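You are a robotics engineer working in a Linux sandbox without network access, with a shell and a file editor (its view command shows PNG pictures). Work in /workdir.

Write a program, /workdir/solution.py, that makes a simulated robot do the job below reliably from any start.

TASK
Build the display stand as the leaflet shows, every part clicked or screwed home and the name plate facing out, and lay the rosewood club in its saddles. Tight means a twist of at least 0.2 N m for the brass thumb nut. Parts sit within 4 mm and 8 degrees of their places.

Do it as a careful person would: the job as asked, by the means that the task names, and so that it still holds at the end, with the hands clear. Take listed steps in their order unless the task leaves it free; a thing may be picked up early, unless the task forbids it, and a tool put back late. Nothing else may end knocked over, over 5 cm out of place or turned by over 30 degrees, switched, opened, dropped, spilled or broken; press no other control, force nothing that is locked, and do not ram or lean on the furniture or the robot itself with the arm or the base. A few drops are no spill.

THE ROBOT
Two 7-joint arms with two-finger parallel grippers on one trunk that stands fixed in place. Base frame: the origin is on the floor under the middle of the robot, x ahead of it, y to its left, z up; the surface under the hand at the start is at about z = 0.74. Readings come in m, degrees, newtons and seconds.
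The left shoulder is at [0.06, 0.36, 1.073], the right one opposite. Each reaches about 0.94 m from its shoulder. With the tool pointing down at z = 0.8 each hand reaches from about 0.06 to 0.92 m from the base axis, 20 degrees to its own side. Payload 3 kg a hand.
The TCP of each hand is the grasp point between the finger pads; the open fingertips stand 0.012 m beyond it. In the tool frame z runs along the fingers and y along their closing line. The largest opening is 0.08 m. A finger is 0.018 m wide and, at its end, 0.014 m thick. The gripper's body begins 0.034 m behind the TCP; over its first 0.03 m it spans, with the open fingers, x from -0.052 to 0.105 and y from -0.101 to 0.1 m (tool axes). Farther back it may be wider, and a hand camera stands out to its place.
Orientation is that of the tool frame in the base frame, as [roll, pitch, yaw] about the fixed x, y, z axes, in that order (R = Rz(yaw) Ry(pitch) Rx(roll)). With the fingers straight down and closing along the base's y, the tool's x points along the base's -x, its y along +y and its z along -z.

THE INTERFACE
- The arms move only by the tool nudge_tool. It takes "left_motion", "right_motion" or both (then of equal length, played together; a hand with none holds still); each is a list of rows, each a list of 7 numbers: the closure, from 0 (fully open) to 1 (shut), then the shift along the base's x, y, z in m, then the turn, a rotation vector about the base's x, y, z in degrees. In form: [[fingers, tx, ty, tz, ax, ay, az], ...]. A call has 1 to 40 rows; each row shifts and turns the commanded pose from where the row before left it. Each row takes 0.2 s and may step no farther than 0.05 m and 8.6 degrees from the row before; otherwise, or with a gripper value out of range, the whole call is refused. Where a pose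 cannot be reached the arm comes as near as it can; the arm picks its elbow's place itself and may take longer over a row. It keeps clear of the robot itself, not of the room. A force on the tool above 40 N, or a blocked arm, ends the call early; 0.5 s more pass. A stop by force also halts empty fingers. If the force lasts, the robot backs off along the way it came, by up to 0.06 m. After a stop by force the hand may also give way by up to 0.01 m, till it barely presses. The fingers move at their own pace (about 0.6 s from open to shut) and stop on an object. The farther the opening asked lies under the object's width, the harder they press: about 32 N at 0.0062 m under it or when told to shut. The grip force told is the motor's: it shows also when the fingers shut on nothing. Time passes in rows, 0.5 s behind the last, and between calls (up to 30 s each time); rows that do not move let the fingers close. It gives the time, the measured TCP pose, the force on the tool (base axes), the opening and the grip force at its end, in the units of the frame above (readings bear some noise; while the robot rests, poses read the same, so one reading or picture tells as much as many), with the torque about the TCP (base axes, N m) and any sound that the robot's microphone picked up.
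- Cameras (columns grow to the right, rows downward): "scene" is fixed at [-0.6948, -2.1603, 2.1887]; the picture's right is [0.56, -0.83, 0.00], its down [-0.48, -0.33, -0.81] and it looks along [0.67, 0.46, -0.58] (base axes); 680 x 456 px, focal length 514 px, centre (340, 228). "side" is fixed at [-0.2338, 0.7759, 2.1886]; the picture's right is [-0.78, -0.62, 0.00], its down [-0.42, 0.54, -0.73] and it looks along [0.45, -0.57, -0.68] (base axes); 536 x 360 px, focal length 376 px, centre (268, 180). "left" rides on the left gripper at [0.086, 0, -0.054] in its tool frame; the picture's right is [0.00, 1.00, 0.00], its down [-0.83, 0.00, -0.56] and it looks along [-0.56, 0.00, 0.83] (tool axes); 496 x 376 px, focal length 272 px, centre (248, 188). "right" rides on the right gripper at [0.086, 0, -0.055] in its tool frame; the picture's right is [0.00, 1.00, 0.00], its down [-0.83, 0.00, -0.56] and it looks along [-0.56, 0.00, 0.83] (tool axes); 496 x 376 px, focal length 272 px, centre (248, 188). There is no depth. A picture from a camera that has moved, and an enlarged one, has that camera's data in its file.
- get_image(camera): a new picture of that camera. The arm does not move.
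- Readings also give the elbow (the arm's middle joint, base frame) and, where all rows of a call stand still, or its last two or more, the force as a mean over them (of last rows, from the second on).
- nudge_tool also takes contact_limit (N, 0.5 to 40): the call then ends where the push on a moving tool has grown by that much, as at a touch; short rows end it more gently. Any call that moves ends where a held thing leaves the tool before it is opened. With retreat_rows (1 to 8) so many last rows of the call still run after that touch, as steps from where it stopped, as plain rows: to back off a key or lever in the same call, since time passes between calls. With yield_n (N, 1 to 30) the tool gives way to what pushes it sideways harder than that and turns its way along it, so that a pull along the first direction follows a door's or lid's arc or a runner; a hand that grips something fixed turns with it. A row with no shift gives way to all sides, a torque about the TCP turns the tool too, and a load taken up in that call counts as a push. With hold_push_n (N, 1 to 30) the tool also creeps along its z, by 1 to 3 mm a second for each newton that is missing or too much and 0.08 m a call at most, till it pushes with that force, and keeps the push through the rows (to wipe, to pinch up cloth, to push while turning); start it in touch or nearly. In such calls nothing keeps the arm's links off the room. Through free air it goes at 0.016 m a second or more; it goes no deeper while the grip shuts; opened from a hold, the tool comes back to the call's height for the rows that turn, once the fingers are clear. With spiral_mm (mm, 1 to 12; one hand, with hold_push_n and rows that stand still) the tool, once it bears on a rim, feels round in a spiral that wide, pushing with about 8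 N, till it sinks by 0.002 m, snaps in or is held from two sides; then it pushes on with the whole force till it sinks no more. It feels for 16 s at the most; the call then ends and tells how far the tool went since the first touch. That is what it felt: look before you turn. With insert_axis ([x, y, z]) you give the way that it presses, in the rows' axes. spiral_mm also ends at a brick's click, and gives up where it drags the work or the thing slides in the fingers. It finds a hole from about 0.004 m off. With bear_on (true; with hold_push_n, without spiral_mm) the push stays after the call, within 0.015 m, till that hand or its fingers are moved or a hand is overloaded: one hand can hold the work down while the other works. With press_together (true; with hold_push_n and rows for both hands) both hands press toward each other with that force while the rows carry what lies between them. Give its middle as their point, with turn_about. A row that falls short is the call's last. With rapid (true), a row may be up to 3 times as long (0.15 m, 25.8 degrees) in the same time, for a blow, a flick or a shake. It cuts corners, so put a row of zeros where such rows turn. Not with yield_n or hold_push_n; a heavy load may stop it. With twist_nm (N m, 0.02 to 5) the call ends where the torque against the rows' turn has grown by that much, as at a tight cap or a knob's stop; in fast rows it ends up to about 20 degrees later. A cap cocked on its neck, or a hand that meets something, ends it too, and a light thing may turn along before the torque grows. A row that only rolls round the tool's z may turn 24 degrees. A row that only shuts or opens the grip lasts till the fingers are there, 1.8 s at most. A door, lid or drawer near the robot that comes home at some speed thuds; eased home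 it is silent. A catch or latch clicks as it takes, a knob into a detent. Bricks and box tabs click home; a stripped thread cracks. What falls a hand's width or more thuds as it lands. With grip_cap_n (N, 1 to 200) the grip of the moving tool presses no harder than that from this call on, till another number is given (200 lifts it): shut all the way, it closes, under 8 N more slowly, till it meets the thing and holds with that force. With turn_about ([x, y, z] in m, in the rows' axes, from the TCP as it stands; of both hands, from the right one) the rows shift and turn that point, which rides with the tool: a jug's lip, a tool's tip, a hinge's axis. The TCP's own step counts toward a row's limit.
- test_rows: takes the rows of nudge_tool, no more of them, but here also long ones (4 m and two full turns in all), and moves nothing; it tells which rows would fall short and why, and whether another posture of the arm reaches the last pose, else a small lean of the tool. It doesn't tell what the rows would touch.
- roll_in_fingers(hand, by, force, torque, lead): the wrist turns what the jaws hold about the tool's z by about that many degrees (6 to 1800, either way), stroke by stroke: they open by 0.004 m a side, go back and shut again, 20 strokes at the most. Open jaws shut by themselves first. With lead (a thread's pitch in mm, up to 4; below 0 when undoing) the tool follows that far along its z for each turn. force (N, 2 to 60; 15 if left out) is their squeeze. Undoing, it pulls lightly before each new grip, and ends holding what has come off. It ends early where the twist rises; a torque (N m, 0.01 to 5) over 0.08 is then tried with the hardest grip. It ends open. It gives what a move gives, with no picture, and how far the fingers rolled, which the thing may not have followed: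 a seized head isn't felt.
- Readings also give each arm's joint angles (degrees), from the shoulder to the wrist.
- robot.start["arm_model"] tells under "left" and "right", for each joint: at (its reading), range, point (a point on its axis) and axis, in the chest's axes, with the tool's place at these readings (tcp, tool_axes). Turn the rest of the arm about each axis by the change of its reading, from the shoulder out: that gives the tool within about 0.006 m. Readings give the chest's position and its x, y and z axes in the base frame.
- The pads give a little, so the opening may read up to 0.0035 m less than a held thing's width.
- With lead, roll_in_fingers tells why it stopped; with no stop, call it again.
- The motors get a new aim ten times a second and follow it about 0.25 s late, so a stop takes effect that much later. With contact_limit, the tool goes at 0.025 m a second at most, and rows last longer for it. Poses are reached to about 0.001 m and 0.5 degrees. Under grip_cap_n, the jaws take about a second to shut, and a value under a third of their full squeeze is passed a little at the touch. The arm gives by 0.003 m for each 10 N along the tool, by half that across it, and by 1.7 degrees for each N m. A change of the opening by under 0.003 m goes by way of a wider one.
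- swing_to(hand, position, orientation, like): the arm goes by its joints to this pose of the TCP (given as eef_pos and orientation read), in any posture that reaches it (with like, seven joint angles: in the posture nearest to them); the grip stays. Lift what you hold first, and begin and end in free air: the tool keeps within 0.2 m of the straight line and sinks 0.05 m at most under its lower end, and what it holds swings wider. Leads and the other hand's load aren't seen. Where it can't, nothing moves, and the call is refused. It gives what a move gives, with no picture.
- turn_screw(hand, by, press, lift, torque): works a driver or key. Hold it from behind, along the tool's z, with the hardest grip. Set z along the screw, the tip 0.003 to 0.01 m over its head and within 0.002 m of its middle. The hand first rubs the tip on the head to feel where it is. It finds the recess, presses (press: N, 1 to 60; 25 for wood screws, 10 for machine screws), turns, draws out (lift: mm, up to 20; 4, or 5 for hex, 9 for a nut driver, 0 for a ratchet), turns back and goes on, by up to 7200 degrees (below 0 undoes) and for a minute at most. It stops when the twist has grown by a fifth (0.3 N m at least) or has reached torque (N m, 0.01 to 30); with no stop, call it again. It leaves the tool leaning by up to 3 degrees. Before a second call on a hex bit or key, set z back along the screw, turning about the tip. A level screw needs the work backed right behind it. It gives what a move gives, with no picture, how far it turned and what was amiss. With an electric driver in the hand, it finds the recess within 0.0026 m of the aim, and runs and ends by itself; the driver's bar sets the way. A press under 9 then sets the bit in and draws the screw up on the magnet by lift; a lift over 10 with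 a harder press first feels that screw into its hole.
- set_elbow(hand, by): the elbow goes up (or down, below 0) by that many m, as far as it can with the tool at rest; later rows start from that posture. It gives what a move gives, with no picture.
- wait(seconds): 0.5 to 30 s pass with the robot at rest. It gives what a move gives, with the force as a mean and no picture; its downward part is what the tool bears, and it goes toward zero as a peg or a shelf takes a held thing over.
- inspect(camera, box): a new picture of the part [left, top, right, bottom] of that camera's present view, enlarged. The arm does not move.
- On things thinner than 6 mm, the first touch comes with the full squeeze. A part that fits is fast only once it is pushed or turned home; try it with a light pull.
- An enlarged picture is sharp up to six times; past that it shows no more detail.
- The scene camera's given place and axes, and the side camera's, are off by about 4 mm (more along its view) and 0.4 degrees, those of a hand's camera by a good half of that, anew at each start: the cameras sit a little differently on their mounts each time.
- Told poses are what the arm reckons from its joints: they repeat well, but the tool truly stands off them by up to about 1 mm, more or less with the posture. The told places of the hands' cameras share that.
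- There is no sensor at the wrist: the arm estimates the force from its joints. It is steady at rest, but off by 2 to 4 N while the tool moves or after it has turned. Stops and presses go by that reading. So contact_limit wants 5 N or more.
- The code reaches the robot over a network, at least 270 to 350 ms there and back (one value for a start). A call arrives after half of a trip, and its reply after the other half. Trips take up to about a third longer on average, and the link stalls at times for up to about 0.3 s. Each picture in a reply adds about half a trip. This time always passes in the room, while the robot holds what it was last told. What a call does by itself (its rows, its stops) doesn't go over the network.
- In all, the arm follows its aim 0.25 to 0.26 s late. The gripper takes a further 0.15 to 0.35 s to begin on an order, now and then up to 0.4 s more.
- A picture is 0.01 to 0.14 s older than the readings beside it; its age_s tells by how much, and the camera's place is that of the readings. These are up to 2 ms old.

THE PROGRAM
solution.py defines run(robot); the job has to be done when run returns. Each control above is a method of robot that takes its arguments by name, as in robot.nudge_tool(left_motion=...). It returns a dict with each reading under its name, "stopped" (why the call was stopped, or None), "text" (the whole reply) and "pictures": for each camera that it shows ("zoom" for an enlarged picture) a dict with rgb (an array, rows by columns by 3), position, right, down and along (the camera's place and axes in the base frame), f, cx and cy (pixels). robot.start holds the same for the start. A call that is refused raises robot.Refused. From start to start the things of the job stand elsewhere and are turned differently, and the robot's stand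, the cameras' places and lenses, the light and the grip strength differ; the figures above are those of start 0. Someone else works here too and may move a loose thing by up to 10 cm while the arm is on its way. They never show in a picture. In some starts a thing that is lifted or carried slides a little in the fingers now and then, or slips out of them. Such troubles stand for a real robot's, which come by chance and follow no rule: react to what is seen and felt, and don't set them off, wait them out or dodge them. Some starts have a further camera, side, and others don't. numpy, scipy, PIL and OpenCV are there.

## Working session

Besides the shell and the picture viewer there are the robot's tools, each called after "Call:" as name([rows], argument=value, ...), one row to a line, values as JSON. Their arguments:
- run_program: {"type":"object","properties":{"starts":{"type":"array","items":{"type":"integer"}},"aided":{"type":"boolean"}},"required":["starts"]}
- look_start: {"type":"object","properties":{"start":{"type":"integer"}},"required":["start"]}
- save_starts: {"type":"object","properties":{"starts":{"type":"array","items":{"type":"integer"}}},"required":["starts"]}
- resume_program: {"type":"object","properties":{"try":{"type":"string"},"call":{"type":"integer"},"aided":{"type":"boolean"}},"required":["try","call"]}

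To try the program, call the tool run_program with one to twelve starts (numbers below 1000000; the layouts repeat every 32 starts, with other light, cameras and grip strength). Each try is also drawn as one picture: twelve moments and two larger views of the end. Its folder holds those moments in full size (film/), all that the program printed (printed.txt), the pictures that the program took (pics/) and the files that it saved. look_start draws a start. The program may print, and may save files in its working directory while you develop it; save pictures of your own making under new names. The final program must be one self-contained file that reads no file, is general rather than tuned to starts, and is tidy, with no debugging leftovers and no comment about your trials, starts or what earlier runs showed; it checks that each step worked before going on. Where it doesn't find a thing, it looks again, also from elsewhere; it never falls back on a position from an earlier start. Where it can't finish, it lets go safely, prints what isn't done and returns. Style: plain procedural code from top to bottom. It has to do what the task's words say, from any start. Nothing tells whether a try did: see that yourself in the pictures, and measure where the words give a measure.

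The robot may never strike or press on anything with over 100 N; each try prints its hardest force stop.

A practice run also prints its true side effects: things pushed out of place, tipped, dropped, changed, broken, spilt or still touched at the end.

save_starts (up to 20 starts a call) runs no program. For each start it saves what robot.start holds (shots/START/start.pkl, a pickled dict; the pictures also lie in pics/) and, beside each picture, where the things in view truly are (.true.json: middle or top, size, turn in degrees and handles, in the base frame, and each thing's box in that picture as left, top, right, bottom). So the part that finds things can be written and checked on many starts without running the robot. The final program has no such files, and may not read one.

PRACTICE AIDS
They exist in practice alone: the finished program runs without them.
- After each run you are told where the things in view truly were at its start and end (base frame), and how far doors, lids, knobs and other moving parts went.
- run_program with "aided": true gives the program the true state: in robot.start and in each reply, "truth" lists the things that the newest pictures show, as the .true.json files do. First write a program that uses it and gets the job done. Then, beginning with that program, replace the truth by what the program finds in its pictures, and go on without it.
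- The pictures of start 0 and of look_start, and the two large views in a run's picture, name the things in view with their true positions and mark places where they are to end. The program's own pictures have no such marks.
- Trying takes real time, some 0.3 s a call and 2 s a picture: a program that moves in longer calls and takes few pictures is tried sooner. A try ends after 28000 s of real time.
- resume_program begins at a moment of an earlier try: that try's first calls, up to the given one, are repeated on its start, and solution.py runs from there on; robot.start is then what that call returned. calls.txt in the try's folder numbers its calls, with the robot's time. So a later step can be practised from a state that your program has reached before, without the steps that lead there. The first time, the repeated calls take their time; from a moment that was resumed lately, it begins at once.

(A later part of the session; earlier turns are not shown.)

View /workdir/m.png

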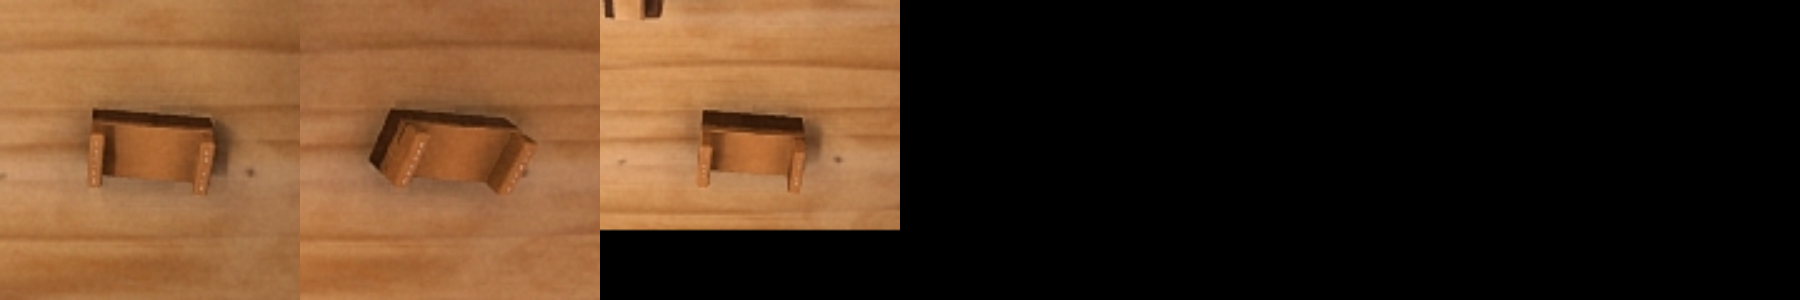

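```bash
cd /workdir && ls && wc -l src/*.py && cat src/a_frames.py src/b_shapes.py
```

```text
ba.py
build.py
cal31_left.npy
cal31_right.npy
clubfit.py
dev.py
dims.py
fing.py
fing2.py
fingfit.pkl
fingpts.pkl
geo.py
lib0.py
m.png
m2.png
m3.png
map0.png
map1.png
maps.py
mont.py
o1.txt
pics
rows.pkl
rows32.pkl
rows33.pkl
rows38.pkl
runs
shots
sol.py
solution.py
src
start0
t.py
t2.py
t3.py
t4.py
t5.py
t6.py
t7.py
t8.py
t_mech.py
t_survey.py
tab.py
vis.py
   67 src/a_frames.py
  254 src/b_shapes.py
  110 src/c_arms.py
  222 src/d_vision.py
   58 src/dev_tools.py
  166 src/e_finding.py
  141 src/f_planning.py
  145 src/g_looking.py
  222 src/h_steps.py
 1385 total
"""Builds the display stand in the order of its leaflet and lays the club in its saddles.

Both hand cameras survey the table. Each part is then looked at closely, picked up (and passed to the other
hand by way of the table if one arm can't reach both of its places), sighted over its seat, pushed or screwed
home, and checked. Lengths are in m and angles in degrees, but the parts' shapes are given in mm.
"""
import itertools

import cv2
import numpy as np
from scipy.interpolate import CubicSpline
from scipy.spatial.transform import Rotation

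MM = 0.001
UP = np.array([0.0, 0.0, 1.0])
HANDS = ('left', 'right')
SIDE = {'left': 1, 'right': -1}

cell = {}  # the robot, its last readings and all that is known about the table


# ---------------------------------------------------------------- frames

def frame(position=(0, 0, 0), rotation=np.eye(3)):
    pose = np.eye(4)
    pose[:3, :3], pose[:3, 3] = rotation, position
    return pose


def turn(axes, degrees):
    return Rotation.from_euler(axes, degrees, degrees=True).as_matrix()


def inverse(pose):
    return np.linalg.inv(pose)


def carry_points(pose, points):
    return np.asarray(points) @ pose[:3, :3].T + pose[:3, 3]


def shifted(pose, offset):
    return frame(pose[:3, 3] + offset, pose[:3, :3])


def unit(vectors):
    return vectors / (np.linalg.norm(vectors, axis=-1, keepdims=True) + 1e-12)


def heading(vector):
    return np.degrees(np.arctan2(vector[1], vector[0]))


def wrap(degrees, period=360):
    return (degrees + period / 2) % period - period / 2


def lean(pose):
    return np.degrees(np.arccos(np.clip(pose[2, 2], -1, 1)))


def apart(pose, other):
    return np.linalg.norm(pose[:3, 3] - other[:3, 3])


def turn_between(pose, other):
    return Rotation.from_matrix(other[:3, :3] @ pose[:3, :3].T).as_rotvec(degrees=True)
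# ---------------------------------------------------------------- shapes
# An edge point is a row of: place, tangent, the normals of its two faces, radius of its rounding.
# A solid is a row of: centre, half sizes, radius of its upright corners, radius added all round.

def line(start, end, face_a, face_b, rounding=0.0, spacing=1.5):
    start, end = np.array(start, float), np.array(end, float)
    length = np.linalg.norm(end - start)
    count = int(np.clip(length / spacing, 3, 14 + length / 12))
    share = 0.5 + (np.arange(count) - (count - 1) / 2) / count * (1 - min(0.25, 1.5 / length))
    rest = np.r_[unit(end - start), face_a, face_b, rounding * MM]
    return np.c_[(start + share[:, None] * (end - start)) * MM, np.tile(rest, (count, 1))]


def rim(x, y, z, width, depth, up=1, side=1, rounding=0.0):
    """A level rectangle between a face that looks up or down and walls that look outward (side 1) or hide (0)."""
    corners = [(x + a * (width / 2 - rounding), y + b * (depth / 2 - rounding), z - up * rounding)
               for a, b in ((-1, -1), (1, -1), (1, 1), (-1, 1))]
    walls = [(0, -side, 0), (side, 0, 0), (0, side, 0), (-side, 0, 0)]
    return np.vstack([line(corners[i], corners[(i + 1) % 4], (0, 0, up), walls[i], rounding) for i in range(4)])


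def posts(x, y, low, high, width, depth, rounding=0.0):
    """The four upright edges of a block; with a rounding of half its width, the outline of a cylinder."""
    spots = [(a, b, x + a * (width / 2 - rounding), y + b * (depth / 2 - rounding)) for a in (-1, 1) for b in (-1, 1)]
    return np.vstack([line((u, v, low), (u, v, high), (a, 0, 0), (0, b, 0), rounding) for a, b, u, v in spots])


def ring(x, y, z, radius, up=1, side=1):
    angles = np.linspace(0, 2 * np.pi, int(16 + 2.4 * radius), endpoint=False)
    cos, sin, nil = np.cos(angles), np.sin(angles), np.zeros_like(angles)
    places = np.c_[x + radius * cos, y + radius * sin, z + nil] * MM
    return np.c_[places, -sin, cos, nil, nil, nil, up + nil, side * cos, side * sin, nil, nil]


def tube(places, tangents, radii):
    """The outline of a round body, from points on its spine."""
    level = unit(np.cross(tangents, UP))
    upper = np.cross(level, tangents)
    return np.vstack([np.c_[places * MM, tangents, a * level, b * upper, radii * MM] for a in (-1, 1) for b in (-1, 1)])


def ball(x, y, z, radius):
    angles = np.linspace(0, np.pi, 24, endpoint=False)
    return tube(np.tile([x, y, z], (24, 1)), np.c_[np.cos(angles), np.sin(angles), 0 * angles], np.full(24, radius))


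def block(x, y, low, high, width, depth, corner=0.0):
    return np.array([x, y, (low + high) / 2, width / 2, depth / 2, (high - low) / 2, corner, 0]) * MM


def drum(x, y, low, high, radius):
    return block(x, y, low, high, 2 * radius, 2 * radius, radius)


def bead(x, y, z, radius):
    return np.array([x, y, z, 0, 0, 0, 0, radius]) * MM


def distance_to(solids, points):
    """The signed distance from each point to the nearest of the solids."""
    x, y, z = (np.abs(points[..., None, i] - solids[:, i]) - solids[:, 3 + i] for i in range(3))
    x, y = x + solids[:, 6], y + solids[:, 6]
    across = np.hypot(np.maximum(x, 0), np.maximum(y, 0)) + np.minimum(np.maximum(x, y), 0) - solids[:, 6]
    outside = np.hypot(np.maximum(across, 0), np.maximum(z, 0))
    return (outside + np.minimum(np.maximum(across, z), 0) - solids[:, 7]).min(-1)


def spots(xs, ys, zs):
    return np.array(list(itertools.product(xs, ys, zs)), float) * MM


def round_spots(radius, z):
    return ring(0, 0, z, radius)[::3, :3]


def skin(low, high, spacing):
    """Points all over the faces of a box."""
    points = spots(*(np.linspace(a, b, int(np.ceil((b - a) / spacing)) + 1) for a, b in zip(low, high)))
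    return points[((points == points.min(0)) | (points == points.max(0))).any(1)]


def shape(edges, solids, stuff, marks, period, **facts):
    """marks are points that show the colour of its stuff; period is the least turn that leaves it the same."""
    solids = np.array(solids)
    extent = solids[:, 3:6] + solids[:, 7:]
    bounds = np.array([(solids[:, :3] - extent).min(0), (solids[:, :3] + extent).max(0)])
    return dict(dict(floors=(0, 4)), edges=np.vstack(edges), solids=solids, bounds=bounds, stuff=stuff, marks=marks,
                period=period, **facts)


def plinth_shape():
    edges = [rim(0, 0, 0, 458, 128), rim(0, 0, -24, 470, 140, -1), rim(0, -44, 0, 111.2, 7.2, 1, 0),
             rim(-175, 12, 0, 12.8, 18.8, 1, 0), rim(175, 12, 0, 20.8, 28.8, 1, 0)]
    solids = [block(0, 0, -24, 0, 458, 128), block(0, 0, -24, -12, 470, 140)]
    for side in (-1, 1):
        edges += [ring(110 * side, -42, 0, 4.4, 1, 0), ring(85 * side, 12, 24.2, 2.95),
                  posts(85 * side, 12, 1, 16, 8, 8, 4)]
        solids += [drum(85 * side, 12, 0, 24, 3.7)]
    return shape(edges, solids, 'walnut', spots((-210, -140, 140, 210), (-50, 0, 50), (0,)), 360, floors=(24,))


def leaflet_shape():
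    edges = [line((-210, -96, 3), (210, -96, 3), (0, -0.9, 0.45), UP)]
    edges += [line((x, -96, 3), (x, 38, 265), (0, -0.9, 0.45), UP) for x in (-210, 210)]
    edges += [line((x, -86, 1), (x, 0, 1), UP, UP) for x in (-210, 210)]
    solids = [block(0, 0.255 * (z + 12), z, z + 12, 418, 192 - 0.51 * (z + 12)) for z in range(0, 264, 12)]
    return shape(edges, solids, 'paper', np.vstack([spots(range(-200, 201, 25), (y,), (z,)) for y, z in ((-93, 9), (-86, 22))]), 360, floors=(0,))


def tray_shape(width, depth, edges, fittings):
    walls = [block(a * (width - 3) / 2, 0, 0, 12, 3, depth) for a in (-1, 1)]
    walls += [block(0, a * (depth - 3) / 2, 0, 12, width, 3) for a in (-1, 1)]
    return shape([rim(0, 0, 12, width, depth), rim(0, 0, 0, width, depth, -1)] + edges,
                 [block(0, 0, 0, 4, width, depth)] + walls + fittings,
                 'plastic', spots((-70, 0, 70), (-145, -80, -20, 40, 90, 148), (4,)), 360, floors=(0,))


def brass_tray_shape():
    sockets = (-3, -135), (52, -122)
    fittings = [drum(52, y, 0, 18, 3) for y in (124, 62, 0, -60)] + [drum(x, y, 0, 15, 9) for x, y in sockets]
    fittings += [block(-42, y, 0, 11, 64, 8) for y in (-41, 89)]
    return tray_shape(180, 330, [ring(x, y, 15, r) for x, y in sockets for r in (4.6, 9)], fittings)


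def pillar_tray_shape():
    fittings = [(-45, 116, 32, 39), (42, 116, 40, 49), (0, -115, 130, 20)]
    return tray_shape(170, 320, [rim(x, y, 16, width, depth) for x, y, width, depth in fittings],
                      [block(x, y, 0, 16, width, depth) for x, y, width, depth in fittings])


def pillar_shape(width, depth, tenon_width, tenon_depth):
    edges = [rim(0, 0, 74, tenon_width - 2.4, tenon_depth - 2.4), rim(0, 0, 73, tenon_width, tenon_depth),
             posts(0, 0, 67, 73, tenon_width, tenon_depth), rim(0, 0, 66.5, tenon_width, tenon_depth, 1, 0),
             rim(0, 0, 66.5, width, depth, 1, 1, 2), posts(0, 0, 14, 64, width, depth, 2),
             rim(0, 0, 11.5, width, depth, -1, 1, 2), posts(0, 0, 1, 11.5, tenon_width, tenon_depth)]
    solids = [block(0, 0, 12, 66, width - 0.6, depth - 0.6, 2), block(0, 0, 0, 73, tenon_width, tenon_depth)]
    marks = np.vstack([spots((-width / 2, width / 2), (0,), (25, 50)), spots((0,), (-depth / 2, depth / 2), (25, 50))])
    return shape(edges, solids, 'walnut', marks, 180, widths={0: depth, 90: width}, handles=[(0, 0, 55), (0, 0, 64)])


def saddle_shape(width, depth):
    edges = [rim(0, 0, 10, width, depth, 0), posts(0, 0, 0, 10, width, depth), rim(0, 0, 0, width, depth, -1),
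             rim(0, 0, 14, width, depth, 1, 1, 1)]
    solids = [block(0, 0, 0, 13.5, width - 0.6, depth - 0.6)]
    for y in (3.5 - depth / 2, depth / 2 - 3.5):
        edges += [rim(0, y, 25, width, 7, 1, 1, 2), posts(0, y, 15, 23, width, 7, 2)]
        solids += [block(0, y, 13, 24.4, width - 0.6, 6.4)]
    marks = spots((-width / 4, width / 4), (-depth / 5, 0, depth / 5), (14,))
    widths = {0: depth, 90: width} if depth < 70 else {90: width}
    return shape(edges, solids, 'tan leather', marks, 180, widths=widths, handles=[(0, 0, 13), (0, 0, 17)])


def club_shape():
    knots = np.array([[-238, 9, 13, 11.7], [-200, 9.2, 13.2, 10.7], [-150, 9.6, 13.4, 10.9], [-75, 11, 13.9, 11.6],
                      [0, 14.1, 14.5, 12.5], [60, 17.6, 15.2, 13.8], [110, 21.6, 16, 15.5], [150, 23, 18.1, 18.8],
                      [185, 23.1, 21.2, 22], [210, 20.3, 25.7, 22.5]])
    spline, stations = CubicSpline(knots[:, 0], knots), np.linspace(-238, 205, 45)
    spine = spline(stations)
    edges = [tube(spine[:, :3], unit(spline(stations, 1)[:, :3]), spine[:, 3]), ball(217.5, -12.6, 34.3, 33.1)]
    solids = [bead(*point) for point in spine] + [bead(217.5, -12.6, 34.3, 33.1)]
    marks = (spine[:, :3] + spine[:, 3:] * UP)[::3] * MM
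    return shape(edges, solids, 'rosewood', marks, 360, floors=(0,), widths={0: 34, 180: 34}, handles=[(95, 20.4, 16)])


SHAPES = {
    'plinth': plinth_shape(),
    'leaflet': leaflet_shape(),
    'brass tray': brass_tray_shape(),
    'pillar tray': pillar_tray_shape(),
    'club': club_shape(),
    'panel': shape([rim(0, 0, 8, 230, 52), rim(0, 0, 0, 230, 52, -1), ring(0, 0, 8, 18.5, 1, 0),
                    ring(-85, 0, 8, 4.4, 1, 0), ring(85, 0, 8, 4.4, 1, 0)], [block(0, 0, 0, 8, 230, 52)],
                   'red leather', spots((-105, -60, -35, 35, 60, 105), (-12, 12), (8,)), 180, floors=(0, 11),
                   widths={0: 52}, handles=[(0, 0, 13.5), (35, 0, 13.5), (-35, 0, 13.5)]),
    'plate': shape([rim(0, 0, 40, 110, 6), posts(0, 0, 12, 40, 110, 6)], [block(0, 0, 0, 40, 110, 6)],
                   'brass', spots(range(-50, 51, 10), (0,), (40,)), 360, widths={0: 6, 180: 6},
                   handles=[(x, 0, z) for z in (34, 43) for x in (0, -35, 35)]),
    'washer': shape([ring(0, 0, 8, 18), ring(0, 0, 9, 5, 1, 0), ring(0, 0, 0, 18, -1), posts(0, 0, 0, 8, 36, 36, 18)],
                    [drum(0, 0, 0, 8, 18)], 'silver', round_spots(11, 8.7), 0, widths={0: 36}, handles=[(0, 0, 12.7)]),
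    'nut': shape([ring(0, 0, 13, 13.5), ring(0, 0, 0, 13.5, -1), posts(0, 0, 0, 13, 27, 27, 13.5)],
                 [drum(0, 0, 0, 13, 13.3), drum(0, 0, 13, 16, 6)], 'brass', round_spots(8, 16), 0,
                 widths={0: 27}, handles=[(0, 0, 14)]),
    'token': shape([ring(0, 0, 22, 17), ring(0, 0, 21, 18), ring(0, 0, 1, 18, -1), posts(0, 0, 1, 21, 36, 36, 18)],
                   [drum(0, 0, 0, 21, 18)], 'pale wood', round_spots(15, 22), 0, widths={0: 36}, handles=[(0, 0, 21.5)]),
    'concho': shape([ring(0, 0, 17.5, 14), ring(0, 0, 8, 14, -1), posts(0, 0, 8, 17.5, 28, 28, 14), ring(0, 0, 25, 4.65)],
                    [drum(0, 0, 0, 8, 4), drum(0, 0, 8, 17.5, 14), drum(0, 0, 17, 20.5, 10), drum(0, 0, 17, 25, 4.6)],
                    'turquoise', round_spots(1.5, 26.5), 0, widths={0: 28}, handles=[(0, 0, 24)]),
    'slim pillar': pillar_shape(24, 30, 12, 18),
    'stout pillar': pillar_shape(32, 40, 20, 28),
    'small saddle': saddle_shape(30, 58),
    'large saddle': saddle_shape(56, 96),
}

# The range of each stuff's colour: red less green and green less blue, as shares of their sum, and brightness.
COLOURS = {
    'table top': ((0.0, 0.17), (0.06, 0.22), (80, 255)),
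    'walnut': ((0.05, 0.26), (0.0, 0.16), (30, 170)),
    'paper': ((-0.03, 0.07), (-0.04, 0.035), (110, 255)),
    'plastic': ((-0.04, 0.06), (-0.06, 0.05), (30, 170)),
    'rosewood': ((0.08, 0.40), (-0.02, 0.12), (30, 170)),
    'red leather': ((0.22, 0.55), (-0.03, 0.12), (40, 190)),
    'brass': ((0.01, 0.21), (0.08, 0.26), (70, 240)),
    'silver': ((-0.02, 0.09), (-0.05, 0.04), (90, 255)),
    'pale wood': ((0.01, 0.15), (0.03, 0.13), (80, 245)),
    'turquoise': ((-0.22, -0.05), (-0.04, 0.07), (90, 245)),
    'tan leather': ((0.06, 0.19), (0.08, 0.18), (90, 220)),
}

# The leaflet's steps: the part, where its foot ends up (mm from the middle of the plinth's top, x to the right
# and y to the back), and how far above that it first meets its stud, hole or tenon.
STEPS = [
    ('panel', (0, 12, 0), 24.5),
    ('washer', (85, 12, 8), 16.5), ('washer', (-85, 12, 8), 16.5),
    ('nut', (85, 12, 17), 8.7), ('nut', (-85, 12, 17), 8.7),
    ('token', (0, 12, 0), 8),
    ('plate', (0, -44, -12), 12),
    ('concho', (110, -42, -10), 10), ('concho', (-110, -42, -10), 10),
    ('slim pillar', (-175, 12, -11.5), 11.5), ('stout pillar', (175, 12, -11.5), 11.5),
    ('small saddle', (-175, 12, 55), 7.5), ('large saddle', (175, 12, 55), 7.5),
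    ('club', (-23.5, 8.5, 68), 11),
]


def make_thing(kind, pose):
    return dict(kind=kind, model=SHAPES[kind], pose=pose)


def others_than(*things):
    return [other for other in cell['things'] if not any(other is thing for thing in things)]


def corners(thing, margin=0.0):
    low, high = thing['model']['bounds']
    return carry_points(thing['pose'], list(itertools.product(*zip(low - margin, high + margin))))


def middle(thing):
    return corners(thing).mean(0)


def body_points(model, spacing=6):
    points = spots(*(np.linspace(a, b, int((b - a) / spacing) + 2) for a, b in model['bounds'].T / MM))
    return points[distance_to(model['solids'], points) < 0.001]


def distance_from(things, points, limit=0.03):
    """The signed distance from each point to the nearest of the things, or the limit if that is less."""
    nearest = np.full(len(points), limit)
    for thing in things:
        local, (low, high) = carry_points(inverse(thing['pose']), points), thing['model']['bounds']
        near = np.all((local > low - limit) & (local < high + limit), axis=1)
        if near.any():
            nearest[near] = np.minimum(nearest[near], distance_to(thing['model']['solids'], local[near]))
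    return nearest
```

```bash
cd /workdir && cat src/c_arms.py src/d_vision.py
```

```text
# ---------------------------------------------------------------- the arms

FINGERS_DOWN = np.diag([-1.0, 1.0, -1.0])
WIDEST = 0.08
WRIST_MIDDLE = -45


def tool_pose(position, yaw, pitch=0.0, roll=0.0):
    """Fingers down; at yaw 0 the camera is on the robot's side, and a pitch tips the fingers away from it."""
    return frame(position, turn('ZYX', [yaw, -pitch, roll]) @ FINGERS_DOWN)


def yaw_at(hand, pose, wrist):
    return heading(pose[:3, 3] - cell['shoulder'][hand]) + wrist * SIDE[hand]


def tool_angles(hand, pose, wrist=WRIST_MIDDLE):
    """Yaw, pitch and roll, with the yaw counted within the turn that keeps the last joint nearest to wrist."""
    yaw, pitch, roll = Rotation.from_matrix(pose[:3, :3] @ FINGERS_DOWN).as_euler('ZYX', degrees=True)
    expected = yaw_at(hand, pose, wrist)
    return np.array([expected + wrap(yaw - expected), -pitch, roll])


def reading(hand, name):
    return np.array(cell['reading'][f'{hand}_{name}'])


def tool(hand):
    return frame(reading(hand, 'eef_pos'), turn('xyz', reading(hand, 'orientation')))


def finger_gap(hand):
    return float(reading(hand, 'finger_gap'))


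def command(name, **arguments):
    cell['reading'] = reply = getattr(cell['robot'], name)(**arguments)
    trace(name, arguments, reply)  # DEV
    cell['clicks'] += any(sound in reply['text'] for sound in ('heard: snap', 'heard: click'))
    return reply


def rows_through(hand, goals, pace, turn_pace=8):
    rows, last = [], tool(hand)
    start = np.r_[last[:3, 3], tool_angles(hand, last, reading(hand, 'joint angles')[6])]
    for goal in goals:
        change = np.r_[goal[:3, 3], tool_angles(hand, goal)] - start
        count = int(max(np.linalg.norm(change[:3]) / pace, np.abs(change[3:]).sum() / turn_pace)) + 1
        for step in range(1, count + 1):
            between = start + change * step / count
            pose = tool_pose(between[:3], *between[3:])
            rows.append([cell['closure'][hand], *(pose[:3, 3] - last[:3, 3]), *turn_between(last, pose)])
            last = pose
        start = start + change
    return np.array(rows).tolist()


def still_rows(hand, count):
    return [[cell['closure'][hand], 0, 0, 0, 0, 0, 0]] * count


def nudge(hand, rows, **options):
    return command('nudge_tool', **{f'{hand}_motion': rows}, **options)


def move(hand, *goals, pace=0.04, settle=2, **options):
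    """Takes the tool through the goals in straight lines; tells whether it came to the last of them."""
    rows = rows_through(hand, goals, pace) + still_rows(hand, settle)
    for first in range(0, len(rows), 40):
        if nudge(hand, rows[first:first + 40], **options)['stopped']:
            return False
    return apart(tool(hand), goals[-1]) < 0.004 and np.linalg.norm(turn_between(tool(hand), goals[-1])) < 3


def can_follow(hand, goals):
    for pace in (0.05, 0.08, 0.12, 0.2, 0.4):
        rows = rows_through(hand, goals, pace, 250 * pace)
        if len(rows) <= 40:
            text = cell['robot'].test_rows(**{f'{hand}_motion': rows})['text']  # DEV
            if 'every row is in reach' not in text: print('    test', hand, len(rows), text[:260])  # DEV
            return 'every row is in reach' in text  # DEV
            return 'every row is in reach' in cell['robot'].test_rows(**{f'{hand}_motion': rows})['text']
    return False


def ask_gap(hand, gap):
    """Sets the opening that the next rows will ask for."""
    cell['closure'][hand] = float(np.clip(1 - gap / WIDEST, 0, 1))


def set_gap(hand, gap):
    ask_gap(hand, gap)
    nudge(hand, still_rows(hand, 1))
    return finger_gap(hand)


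def reach_margin(hand, pose):
    """How far, in m, the wrist is from the nearer bound of the shell that it can move in."""
    along, shoulder = pose[:3, 2], cell['shoulder'][hand]
    flange = pose[:3, 3] - 0.207 * along
    inward = shoulder - flange
    stretch = np.linalg.norm(flange + 0.088 * unit(inward - along * (inward @ along)) - shoulder)
    return min(0.712 - stretch, stretch - 0.228)


def arm_ease(hand, pose):
    """1 where the arm takes the pose with ease, 0 at its limits."""
    wrist = abs(tool_angles(hand, pose)[0] - yaw_at(hand, pose, WRIST_MIDDLE))
    camera = np.linalg.norm((carry_points(pose, (0.105, 0, -0.09)) - cell['shoulder'][hand])[:2])
    return min(reach_margin(hand, pose) / 0.025, (160 - wrist) / 25, (camera - 0.19) / 0.04, 1 - wrist / 3000)
# ---------------------------------------------------------------- pictures, and fitting shapes to them

FOOTPRINT = np.array([(x, y, z) for x in (-1, 1) for y in (-1, 1) for z in (-1, 1)])


def finger_edges(gap):
    """The sharp edges of both fingertips that a hand's own camera sees, in the tool frame."""
    ends = [((8.88, 9.51, 8.42), (9.09, 9.41, -5.66)), ((9.6, 8.07, -5.7), (-8.36, 8.06, -5.76)),
            ((10.58, 1.4, 8.36), (8.32, 8.95, 10.55)), ((-8.37, 0.15, -5.35), (-8.54, 6.98, -5.46)),
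            ((8.68, 14.44, 8.33), (8.9, 14.43, -5.18))]
    edges = np.vstack([line(start, end, (1, 0, 0), (0, 0, -1), spacing=0.7) for start, end in ends])
    edges[:, 1] += gap / 2
    return np.vstack([edges, edges * np.r_[1, -1, 1, 1, -1, np.ones(8)]])


def finger_mask(view, gap):
    """True where the hand's own fingers don't hide the room."""
    mask = np.ones(view['image'].shape[:2], np.uint8)
    for side in (-1, 1):
        tip = FOOTPRINT * (10.5, 8, 9.5) + (0.5, 7.3, 2.5)
        shank = np.vstack([FOOTPRINT * (10, 4, 1) + (0, 11, -6), FOOTPRINT * (13, 13, 1) + (0, 24, -46)])
        for box in (tip, shank):
            pixels = project(view, carry_points(view['tool'], (box * MM + (0, gap / 2, 0)) * (1, side, 1)))
            cv2.fillConvexPoly(mask, cv2.convexHull(pixels.astype(np.int32)), 0)
    return mask > 0


def make_view(hand, picture, tool_now, gap):
    image = cv2.GaussianBlur(picture['rgb'].astype(np.float32), (0, 0), 0.8)
    view = dict(image=image, tool=tool_now, pose=tool_now @ cell['mount'][hand], f=picture['f'],
                centre=np.array([picture['cx'], picture['cy']]), gap=gap)
    view['clear'] = finger_mask(view, gap)
    return view


def take_view(hand, around=None):
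    """A picture from a hand's camera, enlarged so that it just holds the given points if there are any."""
    if around is None:
        picture = cell['robot'].get_image(camera=hand)['pictures'][hand]
    else:
        f, size = cell['lens'][hand]
        pixels = project(dict(pose=tool(hand) @ cell['mount'][hand], f=f, centre=size / 2), around)
        low, high = np.clip(pixels.min(0), 0, size), np.clip(pixels.max(0), 0, size)
        half = size / 2 * max(((high - low) / size).max(), 0.2)
        middle = np.clip((low + high) / 2, half, size - half)
        box = np.r_[middle - half, middle + half].round().astype(int).tolist()
        picture = cell['robot'].inspect(camera=hand, box=box)['pictures']['zoom']
    view = make_view(hand, picture, tool(hand), finger_gap(hand))
    keep(view, picture, hand)  # DEV
    return view


def project(view, points):
    seen = (np.asarray(points) - view['pose'][:3, 3]) @ view['pose'][:3, :3]
    return view['centre'] + view['f'] * seen[..., :2] / np.maximum(seen[..., 2:], 1e-3)


def sample(image, pixels):
    """The image's values at an array of rows of pixel places."""
    spots = np.clip(pixels - 0.5, -1e4, 1e4).astype(np.float32)
    return cv2.remap(image, spots[..., 0], spots[..., 1], cv2.INTER_LINEAR, borderMode=cv2.BORDER_REPLICATE)


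def in_view(view, pixels, margin=3):
    height, width = view['clear'].shape
    inside = np.all((pixels > margin) & (pixels < np.array([width, height]) - margin), axis=-1)
    columns, rows = np.clip(pixels, 0, (width - 1, height - 1)).astype(int).transpose(-1, *range(pixels.ndim - 1))
    return inside & view['clear'][rows, columns]


def hidden_by(solids, points, eye):
    rays = unit(eye - points)
    steps = np.geomspace(0.0015, 0.09, 16)
    return distance_to(solids, points[:, None] + rays[:, None] * steps[:, None]).min(1, initial=1) < -0.0003


def outline(model, pose, eye):
    """The places and tangents, in the shape's own frame, of its edges that show from eye."""
    eye, edges = carry_points(inverse(pose), eye), model['edges']
    rays, rounding = unit(eye - edges[:, :3]), edges[:, 12:]
    face_a, face_b = (edges[:, 6:9] * rays).sum(1), (edges[:, 9:12] * rays).sum(1)
    outward = unit(np.cross(edges[:, 3:6], rays))
    outward *= np.sign((outward * (edges[:, 6:9] + edges[:, 9:12])).sum(1, keepdims=True))
    places = edges[:, :3] + outward * rounding / np.sqrt(1 - (rounding / np.linalg.norm(eye - edges[:, :3], axis=1)[:, None]) ** 2)
    shown = np.where(rounding[:, 0] > 0, face_a * face_b < 0, np.maximum(face_a, face_b) > 0.1)
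    shown &= np.abs((edges[:, 3:6] * rays).sum(1)) < 0.95
    places, tangents = places[shown], edges[shown, 3:6]
    free = ~hidden_by(model['solids'], places, eye)
    return places[free], tangents[free]


def in_sight(view, points, others):
    """Which points are in the picture, and neither behind the fingers nor behind one of the other things."""
    free = in_view(view, project(view, points))
    for other in others:
        into, (low, high) = inverse(other['pose']), other['model']['bounds']
        local = carry_points(into, points)
        near = free & np.all((local > low - 0.08) & (local < high + 0.08), axis=1) & (points[:, 2] < corners(other)[:, 2].max())
        if near.any():
            free[near] = ~hidden_by(other['model']['solids'], local[near], carry_points(into, view['pose'][:3, 3]))
    return free


def visible_edges(thing, view, others):
    places, tangents = outline(thing['model'], thing['pose'], view['pose'][:3, 3])
    free = in_sight(view, carry_points(thing['pose'], places), others)
    return places[free], tangents[free]


def search_edges(view, points, tangents, reach):
    """Seeks the likeliest step in colour across each edge point, up to reach (m) to each side.

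    Gives the gap to it in m at the point's depth, how that gap changes as the point moves, and the step's strength.
    """
    pixels = project(view, points)
    along = unit(project(view, points + 1e-4 * tangents) - pixels)
    across = np.c_[-along[:, 1], along[:, 0]]
    seen = (points - view['pose'][:3, 3]) @ view['pose'][:3, :3]
    scale = view['f'] / seen[:, 2]
    span = max(reach * np.median(scale), 1.5)
    steps = np.arange(-np.ceil(span) - 1, np.ceil(span) + 1.1, 0.5)
    lines = pixels[:, None] + steps[:, None] * across[:, None]
    profile = sum(sample(view['image'], lines + shift * along[:, None]) for shift in (-1.5, 0, 1.5)) / 3
    slope = np.linalg.norm(profile[:, 2:] - profile[:, :-2], axis=2) / np.sqrt(profile[:, 1:-1].mean(2) / 128 + 0.15)
    before, middle, after, steps = slope[:, :-2], slope[:, 1:-1], slope[:, 2:], steps[2:-2]
    merit = np.sqrt(middle) * ((middle >= before) & (middle >= after)) * np.exp(-(steps / span) ** 2)
    best = np.arange(len(points)), merit.argmax(1)
    bend = np.minimum(before[best] - 2 * middle[best] + after[best], -1e-6)
    found = steps[best[1]] + 0.5 * np.clip(0.5 * (before[best] - after[best]) / bend, -1, 1)
    gradient = np.c_[across, -(across * seen[:, :2]).sum(1) / seen[:, 2]] @ view['pose'][:3, :3].T
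    return found / scale, gradient, middle[best] * (merit[best] > 0), scale


def draw_onto(pose, shown, doubt, reaches):
    """Draws a pose onto the edges in the pictures; gives it with the share of the edges that were found.

    shown lists (view, places, tangents). doubt tells how far the pose may be off: along its own axes in mm,
    and about them in degrees. reaches are the search widths of the rounds, in mm.
    """
    shown = [entry for entry in shown if len(entry[1]) > 5]
    if not shown:
        return pose, 0.0
    doubt, moved = np.r_[np.array(doubt[:3]) * MM, np.radians(doubt[3:])], np.zeros(6)
    for reach in reaches:
        gaps, slopes, strengths, blurs = [], [], [], []
        for view, places, tangents in shown:
            gap, gradient, strength, scale = search_edges(
                view, carry_points(pose, places), tangents @ pose[:3, :3].T, reach * MM)
            gradient = gradient @ pose[:3, :3]
            gaps.append(gap)
            slopes.append(np.c_[gradient, np.cross(places, gradient)])
            strengths.append(strength)
            blurs.append(np.hypot(0.5 / scale, 0.15 * MM))
        gaps, slopes, strengths, blurs = map(np.concatenate, (gaps, slopes, strengths, blurs))
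        trust, spread = np.clip((strengths - 2) / 8, 0, 1), np.maximum(blurs, 0.25 * reach * MM)
        step = np.zeros(6)
        for _ in range(5):
            weights = 0.2 * trust / (spread ** 2 + (gaps - slopes @ step) ** 2)
            step = np.linalg.solve(slopes.T * weights @ slopes + np.diag(doubt ** -2),
                                   slopes.T * weights @ gaps - moved * doubt ** -2)
        moved += step
        pose = pose @ frame(step[:3], Rotation.from_rotvec(step[3:]).as_matrix())
    return pose, float(np.mean(trust * np.exp(-0.5 * ((gaps - slopes @ step) / (1.3 * blurs)) ** 2)))


def fit(thing, views, others, doubt, reaches=(4, 2.5, 1.5, 1), nudges=()):
    """The pose near the thing's own that suits the views best, and the share of its edges that show there.

    nudges are further poses to begin from, given in the thing's own frame.
    """
    shown = [(view, *visible_edges(thing, view, others)) for view in views]
    starts = [thing['pose']] + [thing['pose'] @ nudge for nudge in nudges]
    return max((draw_onto(start, shown, doubt, reaches) for start in starts), key=lambda found: found[1])


def tint_error(colours, stuff):
    """How far each colour lies outside the range of a stuff; 1 is far."""
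    (red, green, blue), (low, high) = np.moveaxis(colours, -1, 0), np.transpose(COLOURS[stuff])
    total = red + green + blue + 1
    seen = np.stack([(red - green) / total, (green - blue) / total, total / 3], -1)
    cell['seen'] = seen  # DEV
    return (np.maximum(np.maximum(low - seen, seen - high), 0) / (0.05, 0.05, 50)).sum(-1)


def colour_error(thing, views, others):
    points, colours = carry_points(thing['pose'], thing['model']['marks']), []
    for view in views:
        free = in_sight(view, points, [thing] + others)
        colours += list(sample(view['image'], project(view, points)[None])[0][free])
    return float(tint_error(np.median(colours, axis=0), thing['model']['stuff'])) if colours else 0.5


def corrected_mount(mount, views):
    """The camera's true place on its hand, going by where the fingers show in close views."""
    into, shown = inverse(mount), []
    for view in views:
        edges = finger_edges(view['gap'])
        own = dict(view, pose=np.eye(4), clear=np.ones_like(view['clear']))
        places = carry_points(into, edges[:, :3])
        inside = in_view(own, project(own, places), margin=25)
        shown.append((own, places[inside], edges[inside, 3:6] @ into[:3, :3].T))
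    starts = itertools.product((-2.5, 0, 2.5), (-2.5, 0, 2.5), (-4, 0, 4))
    fits = [draw_onto(frame(np.array(start) * MM), shown, (3, 3, 3, 0.25, 0.25, 0.25), (2, 1.2, 0.8, 0.5, 0.4))
            for start in starts]
    error, share = max(fits, key=lambda found: found[1])
    return mount @ inverse(error), share


def calibrate(hand):
    start = cell['robot'].start
    picture = start['pictures'][hand]
    told = frame(picture['position'], np.transpose([picture['right'], picture['down'], picture['along']]))
    cell['mount'][hand] = inverse(frame(start[f'{hand}_eef_pos'], turn('xyz', start[f'{hand}_orientation']))) @ told
    cell['lens'][hand] = picture['f'], np.array(picture['rgb'].shape[1::-1], float)
    views = []
    for gap, sides in ((0.016, [(-1, 1)]), (WIDEST, [(-1,), (1,)])):
        gap = set_gap(hand, gap)
        tip = FOOTPRINT * 0.015 + (0, gap / 2 + 0.007, 0.003)
        for group in sides:
            views.append(take_view(hand, carry_points(tool(hand), np.vstack([tip * (1, side, 1) for side in group]))))
    cell['mount'][hand], share = corrected_mount(cell['mount'][hand], views)
    return share
```

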